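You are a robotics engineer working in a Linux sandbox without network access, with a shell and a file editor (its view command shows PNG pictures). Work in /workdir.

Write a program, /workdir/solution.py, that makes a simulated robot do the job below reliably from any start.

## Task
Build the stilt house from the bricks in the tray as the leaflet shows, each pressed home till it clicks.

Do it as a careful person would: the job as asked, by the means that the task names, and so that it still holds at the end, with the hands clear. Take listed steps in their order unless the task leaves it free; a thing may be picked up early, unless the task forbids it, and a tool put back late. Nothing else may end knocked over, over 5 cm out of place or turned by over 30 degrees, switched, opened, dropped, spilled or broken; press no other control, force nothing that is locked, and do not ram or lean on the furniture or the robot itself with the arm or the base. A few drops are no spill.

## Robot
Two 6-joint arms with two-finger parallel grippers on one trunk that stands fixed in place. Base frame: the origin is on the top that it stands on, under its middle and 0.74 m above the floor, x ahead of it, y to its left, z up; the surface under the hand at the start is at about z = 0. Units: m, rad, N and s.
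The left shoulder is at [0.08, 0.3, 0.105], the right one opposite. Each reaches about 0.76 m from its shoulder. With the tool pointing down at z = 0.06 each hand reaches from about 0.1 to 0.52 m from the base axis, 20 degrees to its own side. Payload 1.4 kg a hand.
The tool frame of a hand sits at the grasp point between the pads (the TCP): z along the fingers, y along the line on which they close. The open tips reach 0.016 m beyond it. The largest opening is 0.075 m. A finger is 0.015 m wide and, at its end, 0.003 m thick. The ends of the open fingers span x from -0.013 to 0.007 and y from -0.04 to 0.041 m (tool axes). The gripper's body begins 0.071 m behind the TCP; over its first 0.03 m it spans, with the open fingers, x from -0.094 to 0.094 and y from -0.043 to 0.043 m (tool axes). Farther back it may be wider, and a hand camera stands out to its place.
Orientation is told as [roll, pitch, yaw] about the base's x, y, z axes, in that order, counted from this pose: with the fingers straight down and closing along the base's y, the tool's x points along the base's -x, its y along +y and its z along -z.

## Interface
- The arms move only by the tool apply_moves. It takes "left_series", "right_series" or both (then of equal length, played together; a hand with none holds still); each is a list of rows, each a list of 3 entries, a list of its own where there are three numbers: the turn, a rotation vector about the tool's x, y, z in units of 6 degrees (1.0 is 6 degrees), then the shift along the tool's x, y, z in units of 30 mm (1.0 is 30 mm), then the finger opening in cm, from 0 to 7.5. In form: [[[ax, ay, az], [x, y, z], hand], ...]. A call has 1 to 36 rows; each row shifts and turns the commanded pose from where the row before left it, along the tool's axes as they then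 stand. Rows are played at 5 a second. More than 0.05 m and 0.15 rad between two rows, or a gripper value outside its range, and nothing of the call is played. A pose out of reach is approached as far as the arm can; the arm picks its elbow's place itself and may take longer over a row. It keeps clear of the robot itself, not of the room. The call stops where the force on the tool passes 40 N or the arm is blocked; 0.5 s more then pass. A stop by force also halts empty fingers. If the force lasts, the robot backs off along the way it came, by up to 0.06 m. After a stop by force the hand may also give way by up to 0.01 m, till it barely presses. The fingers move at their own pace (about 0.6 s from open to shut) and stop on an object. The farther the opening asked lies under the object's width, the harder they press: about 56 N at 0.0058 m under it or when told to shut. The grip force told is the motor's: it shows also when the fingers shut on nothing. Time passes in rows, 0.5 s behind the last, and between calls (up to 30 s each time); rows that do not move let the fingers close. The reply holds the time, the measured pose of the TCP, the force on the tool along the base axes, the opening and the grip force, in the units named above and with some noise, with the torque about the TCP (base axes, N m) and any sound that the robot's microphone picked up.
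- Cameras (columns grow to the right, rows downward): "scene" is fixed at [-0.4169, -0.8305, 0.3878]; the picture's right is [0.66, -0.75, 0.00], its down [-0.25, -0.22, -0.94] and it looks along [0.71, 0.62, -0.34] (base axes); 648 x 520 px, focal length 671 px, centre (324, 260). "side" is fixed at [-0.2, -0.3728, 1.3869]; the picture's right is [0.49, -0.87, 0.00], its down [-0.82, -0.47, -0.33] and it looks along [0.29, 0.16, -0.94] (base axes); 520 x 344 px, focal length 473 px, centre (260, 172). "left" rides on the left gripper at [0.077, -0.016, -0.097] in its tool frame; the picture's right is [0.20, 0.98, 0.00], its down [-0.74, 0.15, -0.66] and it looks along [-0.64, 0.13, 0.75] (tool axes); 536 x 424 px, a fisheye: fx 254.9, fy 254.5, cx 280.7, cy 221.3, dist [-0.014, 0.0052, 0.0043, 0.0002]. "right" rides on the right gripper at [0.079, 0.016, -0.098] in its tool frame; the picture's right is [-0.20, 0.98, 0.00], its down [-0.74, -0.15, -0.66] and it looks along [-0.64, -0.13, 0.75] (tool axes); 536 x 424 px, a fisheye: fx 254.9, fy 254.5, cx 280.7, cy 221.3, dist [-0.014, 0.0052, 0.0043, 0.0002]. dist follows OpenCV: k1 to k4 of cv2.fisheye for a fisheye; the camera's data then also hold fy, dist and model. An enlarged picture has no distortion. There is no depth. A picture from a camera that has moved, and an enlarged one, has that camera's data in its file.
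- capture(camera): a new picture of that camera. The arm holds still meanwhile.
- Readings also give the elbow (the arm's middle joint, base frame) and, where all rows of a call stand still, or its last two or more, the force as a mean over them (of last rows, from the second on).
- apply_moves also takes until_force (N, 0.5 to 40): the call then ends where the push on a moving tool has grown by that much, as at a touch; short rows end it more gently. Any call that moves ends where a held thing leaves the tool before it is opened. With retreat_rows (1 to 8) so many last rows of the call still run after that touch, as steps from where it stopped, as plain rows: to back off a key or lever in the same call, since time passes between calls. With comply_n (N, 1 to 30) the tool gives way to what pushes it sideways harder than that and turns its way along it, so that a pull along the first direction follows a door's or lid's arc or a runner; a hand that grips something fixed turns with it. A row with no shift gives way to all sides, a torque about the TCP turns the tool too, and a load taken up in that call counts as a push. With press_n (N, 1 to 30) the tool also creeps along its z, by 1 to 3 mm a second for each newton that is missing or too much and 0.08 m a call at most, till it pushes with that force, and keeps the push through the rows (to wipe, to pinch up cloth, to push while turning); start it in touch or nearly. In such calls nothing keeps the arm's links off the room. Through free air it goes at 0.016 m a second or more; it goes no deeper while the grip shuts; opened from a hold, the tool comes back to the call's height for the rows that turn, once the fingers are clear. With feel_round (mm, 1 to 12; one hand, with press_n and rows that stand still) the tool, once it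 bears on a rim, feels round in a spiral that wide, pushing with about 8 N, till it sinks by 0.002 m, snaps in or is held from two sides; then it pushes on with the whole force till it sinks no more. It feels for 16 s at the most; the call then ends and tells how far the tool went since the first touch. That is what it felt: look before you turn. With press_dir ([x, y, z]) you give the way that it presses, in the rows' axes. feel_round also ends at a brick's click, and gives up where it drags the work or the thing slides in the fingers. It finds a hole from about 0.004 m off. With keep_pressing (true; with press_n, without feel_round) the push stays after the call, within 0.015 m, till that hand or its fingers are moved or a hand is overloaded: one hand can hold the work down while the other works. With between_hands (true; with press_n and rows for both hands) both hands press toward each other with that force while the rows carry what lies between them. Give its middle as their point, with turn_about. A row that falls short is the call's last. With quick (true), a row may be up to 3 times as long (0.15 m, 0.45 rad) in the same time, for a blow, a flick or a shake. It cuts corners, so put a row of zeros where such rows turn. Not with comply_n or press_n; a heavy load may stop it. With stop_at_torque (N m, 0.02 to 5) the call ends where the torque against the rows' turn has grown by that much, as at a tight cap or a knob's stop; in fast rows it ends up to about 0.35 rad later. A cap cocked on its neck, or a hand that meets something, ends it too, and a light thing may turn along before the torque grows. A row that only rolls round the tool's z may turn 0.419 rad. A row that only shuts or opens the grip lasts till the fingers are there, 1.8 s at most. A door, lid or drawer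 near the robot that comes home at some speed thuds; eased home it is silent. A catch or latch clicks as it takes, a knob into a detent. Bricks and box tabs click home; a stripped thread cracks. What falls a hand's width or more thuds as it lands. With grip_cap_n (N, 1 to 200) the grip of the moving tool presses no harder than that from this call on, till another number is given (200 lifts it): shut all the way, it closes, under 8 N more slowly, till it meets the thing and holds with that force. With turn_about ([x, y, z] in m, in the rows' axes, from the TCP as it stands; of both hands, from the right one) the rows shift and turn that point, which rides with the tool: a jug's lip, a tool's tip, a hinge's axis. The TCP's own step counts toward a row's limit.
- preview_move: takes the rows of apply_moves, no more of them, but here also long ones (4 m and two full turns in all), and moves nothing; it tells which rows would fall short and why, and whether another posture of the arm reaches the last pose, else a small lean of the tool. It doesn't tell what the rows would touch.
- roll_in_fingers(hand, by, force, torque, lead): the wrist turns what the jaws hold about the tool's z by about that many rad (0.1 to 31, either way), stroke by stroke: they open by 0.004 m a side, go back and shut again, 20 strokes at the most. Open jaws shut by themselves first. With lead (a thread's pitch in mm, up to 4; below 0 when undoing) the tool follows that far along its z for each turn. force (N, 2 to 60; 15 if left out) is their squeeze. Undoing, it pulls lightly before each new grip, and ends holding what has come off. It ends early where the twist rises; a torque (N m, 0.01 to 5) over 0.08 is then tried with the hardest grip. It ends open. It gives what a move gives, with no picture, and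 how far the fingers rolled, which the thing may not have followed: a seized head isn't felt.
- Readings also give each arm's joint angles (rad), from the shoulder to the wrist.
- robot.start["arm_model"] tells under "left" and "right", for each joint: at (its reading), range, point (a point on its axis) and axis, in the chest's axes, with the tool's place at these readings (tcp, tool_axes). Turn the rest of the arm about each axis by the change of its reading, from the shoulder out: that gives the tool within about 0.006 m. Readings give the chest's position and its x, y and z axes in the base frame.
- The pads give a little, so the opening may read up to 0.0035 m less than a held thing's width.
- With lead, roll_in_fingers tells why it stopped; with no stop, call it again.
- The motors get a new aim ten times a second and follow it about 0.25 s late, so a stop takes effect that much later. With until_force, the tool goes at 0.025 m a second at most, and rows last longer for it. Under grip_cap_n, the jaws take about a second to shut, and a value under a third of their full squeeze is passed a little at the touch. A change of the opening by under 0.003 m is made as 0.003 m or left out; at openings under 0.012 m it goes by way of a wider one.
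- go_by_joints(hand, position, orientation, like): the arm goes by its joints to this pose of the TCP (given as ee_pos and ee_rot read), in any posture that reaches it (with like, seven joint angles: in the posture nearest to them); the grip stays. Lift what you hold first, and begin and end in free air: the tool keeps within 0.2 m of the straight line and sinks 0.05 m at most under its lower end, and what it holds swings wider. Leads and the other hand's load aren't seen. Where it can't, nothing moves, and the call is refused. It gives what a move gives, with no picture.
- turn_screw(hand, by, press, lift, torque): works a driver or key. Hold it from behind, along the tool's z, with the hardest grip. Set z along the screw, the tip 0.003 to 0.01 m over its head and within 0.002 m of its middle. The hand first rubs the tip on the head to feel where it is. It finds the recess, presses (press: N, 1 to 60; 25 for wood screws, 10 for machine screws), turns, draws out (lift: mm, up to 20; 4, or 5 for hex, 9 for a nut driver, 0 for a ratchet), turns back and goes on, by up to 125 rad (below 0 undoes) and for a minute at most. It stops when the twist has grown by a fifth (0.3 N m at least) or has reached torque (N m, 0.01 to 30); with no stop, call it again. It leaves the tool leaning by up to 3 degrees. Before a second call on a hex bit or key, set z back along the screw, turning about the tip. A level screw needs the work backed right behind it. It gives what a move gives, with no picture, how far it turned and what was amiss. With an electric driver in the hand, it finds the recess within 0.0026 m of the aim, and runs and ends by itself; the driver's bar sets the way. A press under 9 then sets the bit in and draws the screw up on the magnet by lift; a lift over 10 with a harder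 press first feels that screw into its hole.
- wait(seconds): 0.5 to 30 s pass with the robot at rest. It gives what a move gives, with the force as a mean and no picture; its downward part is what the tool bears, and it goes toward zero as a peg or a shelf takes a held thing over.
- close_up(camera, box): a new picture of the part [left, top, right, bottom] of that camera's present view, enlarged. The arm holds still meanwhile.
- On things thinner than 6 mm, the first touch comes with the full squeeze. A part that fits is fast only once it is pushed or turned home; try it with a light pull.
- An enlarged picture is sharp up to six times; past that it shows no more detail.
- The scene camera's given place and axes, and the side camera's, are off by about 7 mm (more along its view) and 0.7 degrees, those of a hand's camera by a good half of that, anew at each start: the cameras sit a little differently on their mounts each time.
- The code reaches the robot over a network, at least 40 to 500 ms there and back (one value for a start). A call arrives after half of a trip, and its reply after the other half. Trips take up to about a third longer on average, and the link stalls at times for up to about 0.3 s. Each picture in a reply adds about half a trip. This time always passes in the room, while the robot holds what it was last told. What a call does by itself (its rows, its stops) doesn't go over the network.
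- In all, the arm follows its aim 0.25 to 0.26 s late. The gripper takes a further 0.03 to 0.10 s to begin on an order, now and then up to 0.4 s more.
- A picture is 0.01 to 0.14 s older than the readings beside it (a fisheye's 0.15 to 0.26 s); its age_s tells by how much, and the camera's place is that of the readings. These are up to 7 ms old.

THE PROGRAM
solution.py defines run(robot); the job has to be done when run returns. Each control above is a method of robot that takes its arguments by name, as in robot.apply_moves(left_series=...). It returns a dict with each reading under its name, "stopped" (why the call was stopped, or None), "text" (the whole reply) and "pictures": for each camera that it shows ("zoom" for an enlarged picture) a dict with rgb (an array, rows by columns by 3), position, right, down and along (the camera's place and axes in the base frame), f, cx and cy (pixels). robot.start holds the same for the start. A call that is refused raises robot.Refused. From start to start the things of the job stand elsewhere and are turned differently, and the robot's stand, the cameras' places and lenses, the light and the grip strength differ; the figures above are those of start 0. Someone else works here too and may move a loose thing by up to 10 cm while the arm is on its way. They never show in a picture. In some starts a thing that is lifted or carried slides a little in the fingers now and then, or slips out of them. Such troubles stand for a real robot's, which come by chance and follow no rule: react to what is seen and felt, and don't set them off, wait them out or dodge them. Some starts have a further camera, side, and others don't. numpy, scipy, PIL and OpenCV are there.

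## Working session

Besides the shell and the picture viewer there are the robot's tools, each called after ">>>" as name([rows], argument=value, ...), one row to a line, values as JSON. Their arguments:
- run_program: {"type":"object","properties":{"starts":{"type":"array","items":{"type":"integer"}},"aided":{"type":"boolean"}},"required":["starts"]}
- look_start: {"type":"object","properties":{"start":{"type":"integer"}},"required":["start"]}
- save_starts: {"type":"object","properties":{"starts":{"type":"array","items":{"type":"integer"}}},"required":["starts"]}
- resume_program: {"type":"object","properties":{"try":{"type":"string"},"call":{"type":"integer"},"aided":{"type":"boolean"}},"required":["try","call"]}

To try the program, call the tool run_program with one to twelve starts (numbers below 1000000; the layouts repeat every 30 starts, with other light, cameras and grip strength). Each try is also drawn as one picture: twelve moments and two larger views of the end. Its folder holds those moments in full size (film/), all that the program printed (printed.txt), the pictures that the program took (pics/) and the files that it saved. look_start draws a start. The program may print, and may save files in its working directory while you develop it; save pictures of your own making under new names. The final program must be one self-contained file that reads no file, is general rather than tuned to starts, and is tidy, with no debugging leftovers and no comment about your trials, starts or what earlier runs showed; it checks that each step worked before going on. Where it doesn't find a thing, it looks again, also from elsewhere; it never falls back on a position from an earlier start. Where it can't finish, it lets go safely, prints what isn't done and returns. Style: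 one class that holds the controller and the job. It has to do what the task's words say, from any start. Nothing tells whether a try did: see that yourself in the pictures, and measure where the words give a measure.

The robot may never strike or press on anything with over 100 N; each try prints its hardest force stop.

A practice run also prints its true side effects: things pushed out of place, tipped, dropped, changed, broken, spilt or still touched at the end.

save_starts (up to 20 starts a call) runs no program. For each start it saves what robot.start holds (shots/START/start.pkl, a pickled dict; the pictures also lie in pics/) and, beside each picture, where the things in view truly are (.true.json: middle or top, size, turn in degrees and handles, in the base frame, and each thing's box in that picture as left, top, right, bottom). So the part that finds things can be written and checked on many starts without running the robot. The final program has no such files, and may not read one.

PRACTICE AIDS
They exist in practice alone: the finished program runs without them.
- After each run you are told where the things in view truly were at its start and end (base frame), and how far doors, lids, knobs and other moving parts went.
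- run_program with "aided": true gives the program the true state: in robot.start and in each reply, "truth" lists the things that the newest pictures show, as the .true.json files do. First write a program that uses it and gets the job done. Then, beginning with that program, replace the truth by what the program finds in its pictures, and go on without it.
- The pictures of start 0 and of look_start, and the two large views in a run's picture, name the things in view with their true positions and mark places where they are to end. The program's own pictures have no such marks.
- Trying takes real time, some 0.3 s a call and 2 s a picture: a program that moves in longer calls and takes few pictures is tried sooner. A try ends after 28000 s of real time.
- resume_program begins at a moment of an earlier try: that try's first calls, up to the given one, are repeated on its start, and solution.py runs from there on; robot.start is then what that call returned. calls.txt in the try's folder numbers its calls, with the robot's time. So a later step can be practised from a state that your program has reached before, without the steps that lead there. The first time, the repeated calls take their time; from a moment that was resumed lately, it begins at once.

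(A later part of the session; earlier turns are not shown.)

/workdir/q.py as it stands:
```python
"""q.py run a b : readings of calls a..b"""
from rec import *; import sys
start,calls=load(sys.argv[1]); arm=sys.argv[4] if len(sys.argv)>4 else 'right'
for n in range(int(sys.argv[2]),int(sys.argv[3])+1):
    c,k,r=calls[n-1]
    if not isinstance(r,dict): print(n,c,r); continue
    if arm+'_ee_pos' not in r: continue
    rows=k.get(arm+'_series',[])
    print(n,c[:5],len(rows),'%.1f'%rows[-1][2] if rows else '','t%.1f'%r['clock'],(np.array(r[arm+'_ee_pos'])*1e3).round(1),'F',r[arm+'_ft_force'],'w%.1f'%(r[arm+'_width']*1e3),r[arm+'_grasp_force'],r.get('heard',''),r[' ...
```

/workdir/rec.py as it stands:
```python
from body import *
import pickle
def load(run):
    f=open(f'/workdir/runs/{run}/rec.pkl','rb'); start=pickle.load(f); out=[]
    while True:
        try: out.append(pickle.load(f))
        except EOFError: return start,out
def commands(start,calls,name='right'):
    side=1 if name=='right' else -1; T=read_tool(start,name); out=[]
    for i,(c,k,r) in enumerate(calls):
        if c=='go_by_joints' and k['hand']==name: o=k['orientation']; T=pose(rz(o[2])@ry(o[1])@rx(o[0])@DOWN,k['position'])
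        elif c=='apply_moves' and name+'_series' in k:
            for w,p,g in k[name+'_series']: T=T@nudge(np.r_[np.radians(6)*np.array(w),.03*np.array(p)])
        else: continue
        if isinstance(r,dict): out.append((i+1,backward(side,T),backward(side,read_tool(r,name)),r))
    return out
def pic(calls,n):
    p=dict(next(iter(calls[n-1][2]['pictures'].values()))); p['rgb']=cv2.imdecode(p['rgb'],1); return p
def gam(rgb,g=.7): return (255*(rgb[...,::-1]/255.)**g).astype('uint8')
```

```bash
cd /workdir && sed -n 312,395p runs/041_start144/log.txt | cut -c1-190; grep -n "click\|pop" runs/041_start144/log.txt | cut -c1-120 | tail -12; sed -n 110,134p runs/041_start144/log.txt | grep "grey\|parts" | cut -c1-500;  sed -n 764,775p runs/041_start144/log.txt | cut -c1-300
```

```text
 478 1032  60 PLAN red ('red', 'right', 'direct', array([326.53,   2.97]), np.float64(1.9), 'lean 14')
 481 1036  61    rows 0.52 0.27 381 381
 481 1036  61    locate 0.52 [ 0.05  0.36  8.74 -2.05  3.15  1.56]
 483 1038  61    locate 0.52 [0.21 0.09 4.65 0.17 0.6  0.02]
 484 1041  61    rehearse [ 0.81  1.09  0.49 -0.02  0.26  0.3 ]
 485 1044  61    at grip [ 0.14  0.92 -0.46  0.38 -0.55  1.52]
 486 1047  61    at grip [-1.84  3.67 -4.31  0.41 -0.79 -0.04]
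 487 1048  61    width 62.9 of 63.6 58.6
 490 1054  61    held 0.51 [-0.47 -1.22  0.76  0.95 -0.08 -0.69]
 490 1054  61    measure 0.54 off [-3.   -6.34 -3.55 -6.62 -0.79 28.5 ] level 23.8 F1 house [ 3.8  -1.06 -2.33  0.61]
 491 1057  61    rehearse [-1.08  0.11  2.1  -0.42  0.06 -0.01]
 492 1057  62    measure 0.52 off [ 2.61 -4.42 -0.28  1.82 -0.46  9.84] level 5.2 F2 house [-0.11  1.39  0.02 -0.7 ]
 494 1060  62    measure 0.51 off [-6.89  1.05 -0.08 -5.33 -0.5   3.76] level -0.9 F10 house [-0.14 -0.22 -0.2  -0.3 ]
 496 1063  62    measure 0.52 off [ 2.32 -1.76 -2.44 -0.14 -0.06  3.6 ] level -1.0 F11 house [-1.04  0.09  0.46 -0.07]
 497 1065  62    push 6 None [-2.1, -0.9, 9.6] [0.01, -0.08, -0.02] tilt [-3.01 -0.27  4.98  0.63  0.13 -2.57]
 498 1066  62    push 12 None [0.6, 0.6, 16.9] [0.0, -0.04, -0.01] tilt [-3.79  3.62  2.16  0.97  0.6  -1.6 ]
 499 1068  62    push 18 None [-0.7, -1.8, 20.8] [0.07, -0.24, -0.01] tilt [-5.63  7.47  3.24  2.22  0.86  1.4 ]
 500 1068  62    measure 0.49 off [ 4.09  2.32 -4.1  -0.15 -0.14  0.5 ] level -4.1 F21 house [ 3.17  1.68 -0.51 -1.23]
 501 1069  62    push 18 None [-2.7, -2.9, 20.3] [0.18, -0.5, 0.07] tilt [-6.12  7.52  1.3   4.93 -1.51  0.72]
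 502 1071  62    push 18 None [-0.9, 0.0, 20.6] [0.04, -0.24, -0.16] tilt [ 1.91  8.43 25.56  2.19  0.8   1.42]
 503 1072  62    push 18 None [-6.0, -1.2, 20.5] [0.11, -0.85, -0.02] tilt [-3.27 13.29  5.29  5.14  1.85  0.67]
 504 1074  62    push 18 pop, click [2.8, 0.3, 22.1] [-0.18, 0.21, 0.02] tilt [-2.63  8.54 -0.67  1.15 -1.36  3.45]
 505 1075  62    push 18 None [-3.1, -0.7, 20.3] [-0.07, -0.6, 0.11] tilt [ -5.46   3.72 -20.19   2.69  -0.32   1.58]
 506 1076  62    push 18 None [-2.5, 1.3, 20.6] [-0.17, -0.36, -0.05] tilt [0.42 5.56 3.12 0.11 2.12 2.23]
 507 1078  62    push 18 None [-2.5, -1.4, 19.1] [0.07, -0.6, 0.03] tilt [-1.08  5.61  1.19  2.59  0.2   1.62]
 508 1079  62    push 24 None [-0.8, -0.3, 24.9] [0.03, -0.27, -0.03] tilt [-4.   23.07  3.58  5.75  0.48  6.46]
 509 1079  62    measure 0.41 off [  3.5   13.09 -10.26  -0.09  -0.39  -0.05] level -4.8 F25 house [ 6.31  3.36  0.04 -5.05]
 510 1081  62    push 24 None [-2.9, -1.2, 24.2] [0.09, -0.52, -0.12] tilt [ 0.96 23.96 24.01  5.7   1.11  6.48]
 511 1082  62    push 24 None [-3.5, -2.8, 23.4] [0.21, -0.87, 0.07] tilt [-6.97 26.03 -0.2   7.58 -1.25  5.61]
 512 1084  62    push 24 None [4.0, 0.1, 27.2] [0.01, 0.34, 0.1] tilt [-4.83 19.19 -0.4   2.4  -1.27  5.55]
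 513 1085  62    push 24 None [-3.0, 0.3, 25.4] [-0.12, -0.82, -0.11] tilt [-5.77 33.73  5.83  8.39  2.7   5.72]
 514 1087  62    push 24 None [3.4, 2.8, 28.5] [-0.21, 0.33, -0.01] tilt [-2.12 20.11  2.49  2.28  2.63  5.26]
 515 1088  62    push 24 None [0.9, -0.1, 26.3] [0.11, -0.13, 0.21] tilt [-11.64  26.03 -19.65   5.52   0.3    6.52]
 516 1090  62    push 24 None [0.9, -0.3, 27.2] [0.06, -0.11, -0.01] tilt [-6.44 24.    1.7   5.42  1.22  6.03]
 517 1091  62    push 29 None [-1.2, -0.3, 30.1] [0.11, -0.3, -0.03] tilt [-7.55 28.86  1.84  6.08  1.58  6.92]
 518 1091  63    measure 0.39 off [  6.13  20.48 -12.89  -0.2   -0.43  -0.19] level -5.2 F30 house [ 4.7   0.07 -0.81 -0.45]
 519 1093  63    push 29 None [-3.2, -3.7, 28.7] [0.41, -0.72, 0.01] tilt [-8.09 31.86 -0.03  8.49 -0.91  6.33]
 520 1094  63    push 29 None [3.2, 2.2, 31.7] [-0.18, 0.13, -0.13] tilt [-2.23 31.6  24.28  6.05  0.92  7.03]
 521 1096  63    push 29 None [5.5, 0.4, 31.4] [0.05, 0.47, 0.07] tilt [-8.73 27.84  0.86  3.68 -1.04  7.62]
 522 1097  63    push 29 None [-5.6, -0.6, 29.5] [0.12, -0.87, -0.05] tilt [-7.74 34.6   5.91  8.87  2.72  6.21]
 523 1098  63    push 29 None [1.1, 0.2, 31.4] [0.06, -0.17, 0.19] tilt [-13.74  35.76 -19.38   5.91   0.52   7.08]
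 524 1100  63    push 29 None [1.9, 4.1, 30.6] [-0.19, 0.1, -0.04] tilt [-5.93 32.68  4.83  3.56  2.79  7.76]
 525 1101  63    push 29 None [0.7, -0.4, 30.9] [0.13, -0.19, 0.03] tilt [-7.59 30.81  1.89  5.98  1.37  6.95]
 526 1103  63    push 33 None [1.0, 0.2, 34.6] [0.05, -0.19, -0.02] tilt [-9.16 33.61  3.96  6.59  0.73  7.41]
 527 1104  63    push 0 None [-1.5, -1.9, -2.8] [0.03, -0.02, -0.04] tilt [ 0.92  1.78  4.99  0.83 -1.15 -0.02]
 528 1104  63    held 0.50 [  0.01 -11.78  -2.51   1.08  -0.05  -1.02]
 528 1104  63    measure 0.51 off [-0.11  5.11 -1.99 -0.5   0.    0.31] level -4.3 F-3 house [-0.5   0.19  1.44  0.99]
 531 1107  63    glance 0.52 [-0.57  0.08  0.59 -0.39]
 531 1107  63    inspect 0.57 [-1.13 -3.34 -1.4   0.42 -0.14 -0.43]
 531 1107  63    tips [-24.    32.    88.83] 0.0 3.760988149693784
 534 1114  63    glance 0.55 [ 4.89 -2.36 -1.66 -1.26]
 536 1118  63    push 6 None [1.5, 0.3, 9.2] [0.03, 0.07, -0.02] tilt [  0.49 -10.58  -0.71  -0.75   1.17   1.39]
 537 1120  64    push 12 None [0.5, -0.3, 14.9] [0.08, 0.08, 0.0] tilt [ -2.47 -11.67  -0.61  -1.52   1.3    2.11]
 538 1121  64    push 18 None [-1.8, -0.6, 19.8] [0.08, 0.02, 0.04] tilt [ -6.34 -11.74  -0.47  -1.24   1.76   2.93]
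 539 1123  64    push 24 None [0.0, -0.6, 26.6] [0.08, 0.02, 0.0] tilt [-24.76 -16.07  -1.88  -2.1    3.26   8.11]
 540 1124  64    push 24 None [1.3, -0.1, 26.5] [0.1, -0.05, -0.12] tilt [-24.41 -16.17  16.11  -2.19   3.35   7.6 ]
 541 1126  64    push 24 None [-1.9, -1.5, 25.2] [0.1, -0.04, 0.17] tilt [-26.   -15.88 -22.85  -1.87   3.29   8.32]
 542 1127  64    push 24 None [1.0, 1.5, 26.7] [0.06, -0.09, -0.04] tilt [-22.69 -16.05   3.05  -3.76   1.18   8.07]
 543 1128  64    push 24 None [-1.2, -1.0, 25.3] [0.09, 0.03, 0.05] tilt [-26.77 -18.19   0.13   0.4    5.74   8.33]
 544 1130  64    push 24 None [-2.5, -1.3, 25.0] [0.04, -0.14, -0.01] tilt [-31.54 -17.32   5.33  -3.53   5.89   8.34]
 545 1131  64    push 24 None [2.8, 0.1, 26.0] [0.12, -0.01, 0.04] tilt [-17.98 -16.01  -0.12   0.32   1.02   7.87]
 546 1133  64    push 24 None [-1.3, -1.0, 24.8] [0.11, -0.11, 0.03] tilt [-24.81 -16.18   2.12  -2.     3.46   8.51]
 547 1134  64    push 29 None [-1.0, -0.5, 30.5] [0.14, -0.05, -0.03] tilt [-24.71 -18.09   0.07  -2.2    3.55   9.  ]
 548 1136  64    push 29 None [0.1, 0.1, 30.9] [0.1, -0.12, -0.1] tilt [-26.33 -18.32  21.13  -2.06   3.68   9.  ]
 549 1137  64    push 29 None [0.3, -0.2, 29.5] [0.09, 0.03, 0.17] tilt [-24.99 -16.81 -24.91  -2.22   3.27   9.01]
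 550 1138  64    push 29 None [1.5, 1.4, 31.2] [0.13, -0.03, -0.01] tilt [-27.54 -17.13   2.19  -4.     1.47   8.79]
 551 1140  64    push 29 None [-0.5, -1.7, 30.3] [0.05, 0.01, 0.09] tilt [-26.66 -20.09  -1.92   0.14   5.9    9.12]
 552 1141  64    push 29 None [-4.4, -1.0, 30.0] [0.1, -0.1, 0.01] tilt [-31.46 -19.22   2.27  -4.16   6.02   8.83]
 553 1143  64    push 29 None [1.4, -0.3, 30.4] [0.12, -0.05, 0.09] tilt [-19.82 -17.96  -2.1    0.15   1.38   8.86]
 554 1144  64    push 29 None [-1.5, -1.0, 29.1] [0.14, -0.02, 0.04] tilt [-20.87 -17.05  -0.04  -2.63   3.62   8.98]
 555 1145  64    push 33 None [-0.6, -0.5, 33.3] [0.09, -0.1, 0.06] tilt [-24.66 -19.03  -1.96  -2.67   3.81   9.39]
 556 1147  64    push 33 None [-0.4, -0.8, 34.0] [0.11, -0.1, -0.08] tilt [-24.41 -19.31  22.04  -2.77   3.74   9.39]
 557 1148  64    push 33 None [-2.8, -2.5, 33.3] [0.17, -0.08, 0.14] tilt [-28.89 -18.88 -22.82  -2.4    3.48   9.52]
 558 1150  64    push 33 None [2.5, 3.3, 36.7] [0.05, -0.12, -0.04] tilt [-30.4  -20.24   5.21  -4.06   1.38   9.3 ]
 559 1151  64    push 33 None [-3.3, -3.1, 33.0] [0.11, -0.08, 0.1] tilt [-26.79 -19.21   0.11  -0.3    5.81   9.63]
 560 1152  64    push 33 None [-4.2, -0.2, 33.7] [0.02, -0.14, 0.01] tilt [-34.36 -21.35   5.31  -4.16   5.86   9.54]
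 561 1154  64    push 33 None [3.6, 0.7, 36.4] [0.16, -0.08, 0.02] tilt [-27.68 -19.2    0.14  -0.2    1.31   9.31]
 562 1155  64    push 33 None [-2.2, -1.2, 33.0] [0.1, -0.14, 0.0] tilt [-25.68 -19.16   2.08  -2.44   3.99   9.3 ]
 563 1157  64    push 0 None [-0.5, -1.4, -1.0] [0.06, -0.01, 0.05] tilt [ 4.   -1.69  1.23 -0.26  0.6   0.33]
 565 1158  64    glance 0.56 [-5.34  1.66  1.46  1.01]
 565 1158  64    inspect 0.54 [ 0.45 -0.12  1.41  0.02  0.11 -0.32]
 565 1158  64 SET red 0 -0.3
 565 1158  64    tips [-24.    32.    88.83] 0.0 3.7470841270019735
 568 1161  64    glance 0.56 [ 3.36 -0.32 -0.88 -0.27]
195: 340  813  50    push 18 click [0.4, -1.0, 22.0] [-0.1, 0.02, 0.03] tilt [ 8.9  -1.08  4.29 -0.77 -0.35  1.56]
216: 364  850  52    push 12 click [0.9, 0.8, 15.6] [-0.01, -0.09, -0.03] tilt [-5.    3.4   4.4   0.1   0.3   1.61]
246: 401  908  54    push 12 click [0.1, -0.6, 16.2] [0.1, -0.12, 0.0] tilt [-5.98  9.02  2.16  1.46  0.73  0.8 ]
274: 434  962  57    push 12 click [-1.0, 0.5, 16.0] [-0.06, 0.02, -0.01] tilt [ 3.93  0.4   1.32  1.3  -0.72  1.04]
299: 465 1014  60    push 12 click [0.4, -1.1, 15.3] [-0.04, 0.03, 0.01] tilt [ 5.84  4.84 -0.31  0.84 -0.25  0.66]
306: 475 1029  60    push 12 click [0.1, -0.4, 16.7] [-0.03, -0.08, -0.01] tilt [ -6.35 -10.01   0.5   -1.47   1.     0.
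333: 504 1074  62    push 18 pop, click [2.8, 0.3, 22.1] [-0.18, 0.21, 0.02] tilt [-2.63  8.54 -0.67  1.15 -1.36  3.45]
720: 927 1706  71    push 18 click [-0.6, 0.8, 21.0] [-0.24, -0.13, -0.05] tilt [-2.55  6.5   7.17  2.29  0.2   0.91]
757: 970 1784  76    push 18 click [-0.5, -0.6, 21.4] [-0.05, -0.07, -0.06] tilt [ 4.53 -1.29  3.38 -1.22 -0.2   2.86]
799:1034 1946  97    push 6 click [-0.7, 0.3, 9.3] [0.03, -0.02, -0.02] tilt [ 4.12  1.02  4.08  1.82 -0.43  0.11]
826:1067 2001  99    push 12 click [-1.7, -0.3, 15.0] [0.01, 0.03, -0.06] tilt [-6.09  2.67  6.18  0.01  1.59  1.32]
873:1118 2076 101    push 18 click [-1.5, 0.9, 22.0] [-0.03, 0.01, -0.02] tilt [-13.11  21.47   6.56   5.2    2.93  -1.2
 210  596  35       blob grey [ 649. -382.   16.] size 0.58 spread 0.003 ('0.55', np.float64(1.0), array([1.  , 0.63]))
 211  596  35 parts [('red', 327, 3, 0.44, 1), ('blue', 344, 72, 0.59, 1), ('yellow', 401, 28, 0.51, 1), ('yellow', 204, 8, 0.61, 1), ('black', 581, -415, 0.51, 1), ('white', 86, -113, 0.53, 1), ('red', 578, -241, 0.52, 1), ('white', 485, -429, 0.59, 1), ('grey', 657, -382, 0.55, 1)]
 239  641  38       blob grey [-250.  142.   16.] size 0.51 spread 0.023 ('0.32', np.float64(1.0), array([1. , 0.4]))
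 244  649  39 parts [('red', 327, 3, 0.44, 1), ('blue', 344, 72, 0.59, 1), ('yellow', 401, 28, 0.51, 1), ('yellow', 204, 8, 0.61, 1), ('black', 581, -415, 0.51, 1), ('white', 86, -113, 0.53, 1), ('red', 578, -241, 0.52, 1), ('white', 485, -429, 0.59, 1), ('grey', 657, -382, 0.55, 1), ('beige', 677, -292, 0.51, 1), ('grey', -253, 136, 0.32, 1)]
 244  649  40 PLAN beige ('grey', 'right', array([ 531.3 , -320.29]), array([ 657.24, -381.74]), np.float64(-0.7), 'lean 44')
 974 1788  77 PLAN grey ('grey', 'left', array([161.24,  16.55]), array([-253.39,  136.21]), np.float64(2.1), 'lean 0')
 979 1809  84       blob beige [-359.  218.    8.] size 0.71 spread -0.002 ('0.18', np.float64(1.0), array([0.84, 0.84]))
 979 1809  84 TROUBLE the grey part has gone None None
 985 1829  88    rows 0.48 0.31 2789 2876
 985 1829  88    house 0.48 [-5.   -5.68 10.62  1.07 -2.41 -0.8 ]
 987 1845  91    stopped None ["row 30 (row 30: the arm would meet the robot's body; short by 0.015 m and 0.035 rad)"]
REFUSED go_by_joints it found no way there; nothing moved
 988 1845  91 TROUBLE the left arm was stopped None None
REFUSED go_by_joints it found no way there; nothing moved
 993 1857  94    rows 0.47 0.30 2949 3016
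 993 1857  94    house 0.47 [-6.48 -5.72  0.84 -0.02 -0.08  0.05]
 998 1873  95 PLAN grey ('grey', 'right', array([ 531.3 , -320.29]), array([ 531.3 , -320.29]), np.float64(3.4), 'lean 15')
```

```bash
cd /workdir && cat heard.py; grep -l "pop" runs/0[34]*/log.txt; grep -n "pop" runs/03[1-7]*/log.txt | cut -c1-170
```

```text
import pickle,sys,glob
for d in sorted(sum((glob.glob(f'/workdir/runs/{a}*') for a in sys.argv[1:]),[])):
    f=open(d+'/rec.pkl','rb'); pickle.load(f); n=0; out=[]
    while True:
        try: name,k,r=pickle.load(f)
        except EOFError: break
        n+=1
        if isinstance(r,dict) and r.get('heard'): out.append('%d%s:%s'%(n,'' if name=='apply_moves' else '('+name+')',r['heard'].replace('click','c')))
    print(d[-3:],' '.join(out))
runs/031_start154/log.txt
runs/031_start165/log.txt
runs/031_start170/log.txt
runs/035_start186/log.txt
runs/035_start196/log.txt
runs/037_start197/log.txt
runs/037_start207/log.txt
runs/037_start209/log.txt
runs/039_start207/log.txt
runs/041_start144/log.txt
runs/031_start154/log.txt:83: 170  223  22    push 18 click, pop [0.3, -5.2, 20.7] [0.36, 0.07, 0.09] tilt [ 1.46 -5.7   2.71 -3.63  2.1   0.93]
runs/031_start154/log.txt:370: 537  795  48    push 0 pop [-4.1, 1.6, 1.8] [-0.13, -0.41, 0.02] tilt [-1.97  1.96  2.99  5.34  3.54 -1.99]
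runs/031_start165/log.txt:476: 682 1061  50    push 18 click, pop [1.4, 1.9, 22.8] [0.19, 0.24, -0.09] tilt [  5.12 -14.66   6.69  -3.17  -2.67   1.56]
runs/031_start170/log.txt:225: 354  511  35    push 18 pop, click [2.0, -0.1, 22.6] [0.08, 0.12, 0.06] tilt [ 3.84  5.34 -1.72 -0.35  0.76  3.86]
runs/035_start186/log.txt:664: 860 1345  75    push 18 pop [-2.6, 0.5, 22.2] [-0.09, 0.07, -0.06] tilt [-4.62 -4.3   6.05 -2.44  3.05  1.01]
runs/035_start196/log.txt:475: 658 1010  78    push 18 click, pop [-3.2, 4.0, 22.2] [-0.39, -0.61, -0.05] tilt [10.55  5.53 -0.12  3.77 -3.65 -0.7 ]
runs/037_start197/log.txt:343: 500  760  57    push 6 pop, click [0.4, -1.3, 11.3] [0.27, 0.17, 0.04] tilt [-11.81   1.16   0.19  -0.27  -0.27  -2.18]
runs/037_start197/log.txt:597: 800 1206  75    push 18 pop, click [-2.1, 2.1, 21.9] [-0.12, -0.37, -0.02] tilt [ 7.23  0.19 -2.77  1.95 -1.02  1.08]
runs/037_start207/log.txt:363: 532 1014  66    push 24 pop [-2.2, -1.6, 25.2] [0.31, -0.05, 0.02] tilt [-17.65  28.35   3.98   7.09   2.73   6.5 ]
runs/037_start209/log.txt:283: 410  585  54    push 12 click, pop, click [0.7, 2.4, 16.1] [0.05, -0.09, -0.02] tilt [5.13 1.84 1.8  1.46 2.14 1.34]
```

```bash
cd /workdir && ls -la runs/041_start144/rec.pkl; python3 heard.py 041; sed -n 280,310p runs/041_start144/log.txt | cut -c1-170; sed -n '831,$p' runs/041_start144/log.txt | grep -v "push .* None" | cut -c1-170
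```

```text
-rw-r--r-- 1 agent agent 125811932 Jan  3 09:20 runs/041_start144/rec.pkl
144 139:c 166:c 340:c 364:c 401:c 434:c 465:c 467:pop 475:c 504:pop, c 927:c 970:c 1034:c 1067:c 1112:pop 1118:c
 438  967  57 PLAN yellow ('yellow', 'right', 'direct', array([400.66,  28.46]), np.float64(3.1), 'lean 14')
 441  973  57       blob brown [472. 150.  16.] size 0.59 spread 0.009 ('0.18', np.float64(1.0), array([1.  , 0.52]))
 442  973  58       blob beige [467.  18.   8.] size 0.40 spread 0.025 ('0.15', np.float64(1.0), array([0.74, 0.02]))
 443  973  58    rows 0.50 0.31 454 454
 443  973  58    locate 0.50 [ 0.52 -0.31  4.31 -4.    6.28  2.04]
 445  976  58    locate 0.52 [ 0.67 -0.38 -2.57 -0.4  -0.6  -0.89]
 446  979  58    rehearse [-7.25  4.06  0.86  0.42  1.41  0.98]
 447  982  58    at grip [-2.43  2.52  0.56 -0.77  0.25 -1.  ]
 448  983  58    width 14.6 of 15.6 59.0
 451  992  59    held 0.57 [-20.15 -14.66   3.07   0.4   -0.03  -2.76]
 451  992  59    measure 0.52 off [27.84 -8.3   0.57 -0.51 -9.52 46.01] level 41.3 F1 house [ 1.63 -1.48 -0.2  -0.35]
 452  995  59    rehearse [-2.07  2.01  0.46 -0.04 -0.32  0.85]
 453  995  59    measure 0.44 off [4.7  4.81 0.47 1.05 0.23 8.3 ] level 3.7 F3 house [-0.13  0.71 -0.84 -0.11]
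 455  998  59    measure 0.47 off [-4.71  2.4   0.98 -1.51 -6.87  3.56] level -1.0 F10 house [ 3.72 -0.3   0.1  -0.49]
 457 1001  59    measure 0.45 off [-0.2   5.25  3.48  0.39  0.48  4.53] level -0.1 F11 house [-2.17  0.08 -0.17 -0.03]
 459 1004  59    measure 0.45 off [-2.01  3.33  2.71 -0.9  -0.97  4.62] level 0.0 F12 house [ 1.35 -0.14 -0.01  0.05]
 461 1008  59    measure 0.45 off [-4.98  4.67  2.55  0.4  -1.23  4.63] level 0.0 F9 house [-0.18  0.06  0.19 -0.16]
 463 1011  60    measure 0.44 off [-4.15  7.   -4.15 -0.64  0.17  3.97] level -0.7 F10 house [ 3.16 -0.23  0.    0.1 ]
 464 1012  60    push 6 None [0.3, 0.5, 10.4] [0.02, 0.02, 0.05] tilt [ 4.37  4.86  1.55  0.32  0.03 -0.46]
 465 1014  60    push 12 click [0.4, -1.1, 15.3] [-0.04, 0.03, 0.01] tilt [ 5.84  4.84 -0.31  0.84 -0.25  0.66]
 466 1015  60    push 0 None [0.1, -0.4, -0.8] [0.01, -0.04, 0.0] tilt [ 1.21  2.86  4.34 -0.37  0.08 -0.31]
 469 1018  60    glance 0.39 [-4.38  0.99  1.14  0.93]
 469 1018  60    inspect 0.51 [22.62 -2.96 -0.71  0.4  -0.84 -0.15]
 469 1018  60    tips [40.  32.  74.9] 0.013 3.356037741707891
 472 1024  60    glance 0.48 [11.75 -0.05 -2.2  -1.14]
 474 1028  60    push 6 None [-0.8, -1.8, 8.8] [0.03, 0.01, 0.02] tilt [-6.47 -3.25  2.64  0.29  0.56 -0.43]
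 475 1029  60    push 12 click [0.1, -0.4, 16.7] [-0.03, -0.08, -0.01] tilt [ -6.35 -10.01   0.5   -1.47   1.     0.43]
 476 1031  60    push 0 None [-1.1, -0.2, -1.4] [0.02, -0.01, -0.01] tilt [-3.39 -8.04  0.52 -0.4   0.37 -1.35]
 478 1032  60    glance 0.54 [-9.67  0.19  2.13  0.44]
 478 1032  60    inspect 0.55 [-0.69 -3.08 -0.04  0.21  0.2  -0.47]
 478 1032  60 SET yellow 1 -0.5
1071 2006 100 FAST 1
1071 2006 100    tips [ 56.  -48.   30.1] 0.013 3.1785027342318246
1074 2011 100    glance 0.52 [-8.22 -0.59  0.19 -0.14]
1111 2065 100    tips [ -0.   -56.    24.09] 0.0 3.190550485806198
1114 2068 101    glance 0.11 [-121.89  -51.59  -10.84    7.87]
1118 2076 101    push 18 click [-1.5, 0.9, 22.0] [-0.03, 0.01, -0.02] tilt [-13.11  21.47   6.56   5.2    2.93  -1.25]
1120 2079 101    tips [  0.   40.  100.5] 0.013 3.771732727979426
1123 2085 103    glance 0.10 [-143.53  -30.06   21.28    0.54]
1153 2130 103    tips [40.   32.   82.69] 0.013 3.3877548075259543
1156 2135 104    glance 0.46 [-82.17 -44.11 -16.67   1.47]
1186 2181 105    tips [-40.    32.    82.69] 0.0 4.276609056217932
1189 2187 105    glance 0.55 [-8.03  0.07 -0.21 -1.44]
1219 2231 105    tips [40.   16.   82.69] 0.013 3.450132136947225
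1222 2237 105    glance 0.50 [ 1.81 -1.35  0.32 -0.2 ]
1252 2281 106    tips [-40.    48.    82.69] 0.0 4.221219946644304
1255 2288 106    glance 0.53 [-0.31  0.15 -0.31 -0.42]
1292 2342 106    tips [ -0.    8.  100.5] 0.013 3.9539126890328555
1295 2344 106    glance 0.52 [-2.04  1.   -0.53  1.01]
1332 2398 107    tips [  0.   56.  100.5] 0.013 4.009229169974945
1335 2401 107    glance 0.54 [ 2.73 -1.15  1.05 -0.7 ]
1365 2445 107    tips [40.   16.   82.69] 0.013 3.455900352589231
1368 2450 107    glance 0.48 [-6.2  -0.28  0.63  0.23]
1391 2484 108    tips [-40.    16.    82.69] 0.0 4.235249755287239
1394 2490 108    glance 0.56 [ 4.11  0.48 -1.49  0.06]
1424 2534 108    tips [ 40.  -16.   36.5] 0.0 3.47293394554743
1427 2539 108    glance 0.47 [ 0.84 -0.92 -0.12  0.02]
1457 2583 109    tips [-32.  -24.   36.5] 0.0 3.493432054153131
1460 2589 109    glance 0.48 [-3.97  0.86 -0.1   0.15]
1497 2643 110    tips [40.   48.   82.69] 0.013 3.525966435005565
1500 2649 110    glance 0.52 [-1.04 -1.03  1.79  0.78]
1501 2649 110 Traceback (most recent call last):
  File "solution.py", line 22, in run
    c=Builder.__new__(Builder); c.robot=r; job(devlog.restore(c,p))
                                           ~~~^^^^^^^^^^^^^^^^^^^^^
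  File "solution.py", line 16, in job
    def job(c): c.go_on()
                ~~~~~~~^^
  File "/workdir/job.py", line 686, in go_on
    self.make_fast(1)
    ~~~~~~~~~~~~~~^^^
  File "/workdir/job.py", line 491, in make_fast
    self.press_with_tips(self.right, shape, place, skip)
    ~~~~~~~~~~~~~~~~~~~~^^^^^^^^^^^^^^^^^^^^^^^^^^^^^^^^
  File "/workdir/job.py", line 475, in press_with_tips
    self.descend(arm, over, self.way_down(arm, over), 0.004)
    ~~~~~~~~~~~~^^^^^^^^^^^^^^^^^^^^^^^^^^^^^^^^^^^^^^^^^^^^
  File "/workdir/job.py", line 104, in descend
    self.follow(arm, [back], 0.6, 1, [goal + part * down.run for part in (0.95, 0.62, 0.3, 0.06)] + list(rest))
    ~~~~~~~~~~~^^^^^^^^^^^^^^^^^^^^^^^^^^^^^^^^^^^^^^^^^^^^^^^^^^^^^^^^^^^^^^^^^^^^^^^^^^^^^^^^^^^^^^^^^^^^^^^^
  File "/workdir/body.py", line 110, in follow
    self.play(arm, commands + commands[-1:] * hold)
    ~~~~~~~~~^^^^^^^^^^^^^^^^^^^^^^^^^^^^^^^^^^^^^^
  File "/workdir/body.py", line 96, in play
    reply = self.call("apply_moves", **{arm.name + "_series": rows[i:i + 36]})
  File "/workdir/body.py", line 58, in call
    reply = getattr(self.robot, control)(**arguments)
  File "/workdir/dev.py", line 14, in f
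    if s.n>1500: raise KeyboardInterrupt('too many calls')
                 ^^^^^^^^^^^^^^^^^^^^^^^^^^^^^^^^^^^^^^^^^
KeyboardInterrupt: too many calls

1501 2649 110 END
```

```bash
cd /workdir && sed -n '831,876p' runs/041_start144/log.txt | cut -c1-170; python3 q.py 041_start144 1107 1116 | cut -c1-250; cat sh.py
```

```text
1071 2006 100 FAST 1
1071 2006 100    tips [ 56.  -48.   30.1] 0.013 3.1785027342318246
1074 2011 100    glance 0.52 [-8.22 -0.59  0.19 -0.14]
1076 2015 100    push 6 None [0.1, -1.0, 7.1] [-0.01, 0.04, 0.02] tilt [14.   -3.09  8.14 -1.13 -3.74  1.96]
1077 2017 100    push 12 None [0.0, -0.2, 12.3] [-0.07, -0.07, 0.02] tilt [12.07 -3.23  8.13 -1.24 -4.11  2.65]
1078 2018 100    push 18 None [0.1, 0.3, 19.1] [-0.09, -0.13, 0.05] tilt [12.01 -1.29  6.15 -1.07 -3.7   3.46]
1079 2020 100    push 18 None [0.9, -1.0, 18.8] [-0.05, -0.15, -0.02] tilt [ 8.31 -1.76 15.14 -0.96 -3.31  3.97]
1080 2021 100    push 18 None [-1.6, -2.5, 19.2] [0.07, -0.03, 0.22] tilt [ 10.18  -0.85 -29.86  -1.25  -3.74   4.07]
1081 2022 100    push 18 None [2.8, 1.7, 21.9] [-0.01, 0.18, -0.01] tilt [ 8.37 -3.86 -2.88 -4.14 -1.97  4.23]
1082 2024 100    push 18 None [-1.4, -3.4, 18.8] [0.11, -0.11, 0.06] tilt [ 8.98  8.11 -5.79  1.72 -6.16  3.93]
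1083 2025 100    push 18 None [-2.7, -1.3, 19.7] [0.02, -0.14, 0.0] tilt [ 8.98  9.96 -0.78  1.78 -1.79  4.12]
1084 2026 100    push 18 None [3.8, -0.3, 21.9] [0.07, 0.24, 0.06] tilt [ 9.37 -9.53 -5.92 -3.89 -6.36  4.02]
1085 2028 100    push 18 None [-0.5, -2.3, 19.0] [0.06, -0.15, 0.05] tilt [ 8.29 -3.73 -4.88 -0.92 -3.59  4.04]
1086 2029 100    push 24 None [0.5, -1.2, 24.6] [0.12, 0.01, 0.05] tilt [ 9.24 -3.65 -5.88 -0.93 -3.08  4.45]
1087 2031 100    push 24 None [0.6, -0.2, 26.3] [0.02, -0.03, -0.08] tilt [ 8.25 -0.74 17.14 -0.75 -3.26  4.57]
1088 2032 100    push 24 None [-0.8, -1.6, 25.2] [0.11, -0.05, 0.15] tilt [  8.16   1.12 -27.84  -1.1   -3.49   4.57]
1089 2034 100    push 24 None [0.8, 1.1, 25.3] [0.0, 0.04, 0.05] tilt [ 8.13  4.97 -0.81 -2.75 -1.68  5.17]
1090 2035 100    push 24 None [-0.9, -1.6, 24.8] [0.09, 0.0, 0.07] tilt [ 6.03  7.07 -4.78  1.82 -5.83  4.41]
1091 2036 100    push 24 None [-2.2, -0.1, 24.6] [0.04, -0.07, 0.04] tilt [ 8.    9.93 -0.77  1.79 -1.66  4.72]
1092 2038 100    push 24 None [4.5, -1.8, 26.0] [0.14, 0.32, 0.04] tilt [ 6.18  2.98 -6.82 -2.25 -6.11  5.37]
1093 2039 100    push 24 None [-0.8, -1.4, 25.4] [0.0, -0.07, 0.02] tilt [ 7.14  3.1  -4.82 -1.15 -3.36  4.38]
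1094 2041 100    push 29 None [1.6, -0.2, 29.7] [0.01, 0.03, 0.07] tilt [ 5.92 12.8  -2.73  0.98 -3.38  7.22]
1095 2042 100    push 29 None [0.3, -0.4, 29.8] [0.07, 0.0, -0.09] tilt [ 5.81 12.83 19.27  1.09 -3.06  7.23]
1096 2044 100    push 29 None [0.7, -0.9, 28.6] [0.01, 0.07, 0.18] tilt [  7.06  14.68 -27.72   0.93  -3.63   7.83]
1097 2045 100    push 29 None [2.7, 1.1, 30.0] [0.04, 0.12, 0.06] tilt [ 5.12  7.76 -0.77 -2.04 -1.48  6.27]
1098 2046 100    push 29 None [-0.3, -4.4, 29.1] [0.14, -0.19, 0.11] tilt [ 2.87 16.7  -4.66  2.48 -5.65  7.45]
1099 2048 100    push 29 None [0.0, -1.0, 29.6] [0.06, 0.01, 0.03] tilt [ 4.74 21.54 -0.64  3.71 -0.81  8.07]
1100 2049 100    push 29 None [5.1, -0.1, 30.1] [0.12, 0.3, 0.08] tilt [ 5.1   5.93 -4.79 -2.34 -6.05  5.98]
1101 2050 100    push 29 None [-0.2, -1.5, 29.8] [0.09, 0.03, 0.02] tilt [ 4.96 12.74 -4.72  1.16 -2.97  7.82]
1102 2052 100    push 33 None [0.8, -0.2, 32.6] [0.04, 0.05, 0.12] tilt [ 4.91 14.7  -4.7   1.09 -2.91  8.83]
1103 2053 100    push 33 None [1.8, -0.4, 33.4] [0.05, 0.1, -0.11] tilt [ 2.78 14.66 19.31  1.1  -2.67  8.82]
1104 2055 100    push 33 None [0.2, -1.4, 31.9] [0.12, 0.07, 0.2] tilt [  5.03  16.65 -27.68   1.    -2.93   8.84]
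1105 2056 100    push 33 None [2.3, 1.4, 31.8] [0.08, 0.25, 0.03] tilt [ 3.07 11.57 -2.72 -1.52 -0.91  8.49]
1106 2058 100    push 33 None [-0.5, -3.4, 32.2] [0.13, -0.04, 0.08] tilt [ 2.73 23.49 -4.59  3.93 -5.58  8.38]
1107 2059 100    push 33 None [-0.4, -0.9, 32.0] [0.07, 0.0, 0.04] tilt [ 2.69 24.38  0.42  4.11 -0.86  8.57]
1108 2060 100    push 33 None [2.5, -1.7, 33.6] [0.21, 0.17, 0.06] tilt [ 3.97 11.78 -4.72 -1.62 -5.57  8.61]
1109 2062 100    push 33 None [-0.5, -2.2, 32.4] [0.16, 0.04, 0.07] tilt [ 3.97 11.77 -4.72  1.42 -2.5   8.71]
1110 2063 100    push 0 None [-1.2, -2.1, -2.8] [-0.01, 0.07, 0.04] tilt [ 5.17  5.82 -4.79  1.84 -3.67  0.98]
1111 2065 100    tips [ -0.   -56.    24.09] 0.0 3.190550485806198
1114 2068 101    glance 0.11 [-121.89  -51.59  -10.84    7.87]
1116 2073 101    push 6 None [-0.4, 0.4, 11.6] [0.05, -0.01, -0.05] tilt [-8.96 14.76  6.41  4.03  2.08 -3.87]
1117 2075 101    push 12 None [0.4, 1.1, 18.0] [0.05, -0.09, -0.04] tilt [-10.02  16.72   6.45   4.13   2.56  -3.36]
1118 2076 101    push 18 click [-1.5, 0.9, 22.0] [-0.03, 0.01, -0.02] tilt [-13.11  21.47   6.56   5.2    2.93  -1.25]
1119 2078 101    push 0 None [-1.6, -0.5, -1.0] [-0.03, 0.02, -0.06] tilt [-10.01  17.61   6.46   4.93   2.06  -3.07]
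1120 2079 101    tips [  0.   40.  100.5] 0.013 3.771732727979426
1123 2085 103    glance 0.10 [-143.53  -30.06   21.28    0.54]
1107 apply 4 1.3 t2059.1 [ 285.8 -143.4   41.5] F [-0.4, -0.9, 32.0] w12.0 0.1   
1108 apply 4 1.3 t2060.5 [ 284.3 -142.5   41.4] F [2.5, -1.7, 33.6] w12.2 0.0   
1109 apply 4 1.3 t2061.9 [ 284.5 -142.5   41.3] F [-0.5, -2.2, 32.4] w12.2 0.1   
1110 apply 4 1.3 t2063.3 [ 285.  -143.7   49. ] F [-1.2, -2.1, -2.8] w12.2 0.0   
1111 apply 5 1.3 t2064.9 [ 283.9 -147.    75.8] F [0.0, -0.1, -4.9] w12.2 0.2   
1112 apply 2 0.0 t2066.2 [ 283.9 -147.    76.1] F [-1.4, -0.1, 0.4] w8.4 35.2 pop  
1113 apply 5 0.0 t2067.8 [318.9 -98.7  74.4] F [-4.7, -2.9, -2.6] w8.4 35.4   
1115 apply 10 0.0 t2071.7 [317.6 -98.5  48.8] F [-1.7, 0.9, 4.1] w8.4 35.2   
1116 apply 4 0.0 t2073.1 [317.6 -98.4  48.3] F [-0.4, 0.4, 11.6] w8.4 36.1   
"""sh.py run n1 n2 ... : recorded pictures (numbers) or overlay files (names) side by side -> v/a.jpg"""
from rec import *; import sys,glob
run=sys.argv[1]; start,calls=load(run); ims=[]
for a in sys.argv[2:]:
    if a.isdigit():
        im=gam(pic(calls,int(a))['rgb'],.65); im=cv2.resize(im,(int(500*im.shape[1]/im.shape[0]),500)); cv2.putText(im,a,(4,20),0,.7,(0,255,255),2)
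    else: im=cv2.imread(glob.glob(f'/workdir/runs/{run}/*{a[1:]}_*.jpg')[0])
    ims.append(im)
rows=[[]]
for im in ims:
    if sum(i.shape[1] for i in rows[-1])+im.shape[1]>1650: rows.append([])
    rows[-1].append(im)
rows=[np.hstack(r) for r in rows]; W=max(r.shape[1] for r in rows)
cv2.imwrite('/workdir/v/a.jpg',np.vstack([np.pad(r,((0,0),(0,W-r.shape[1]),(0,0))) for r in rows]))
```

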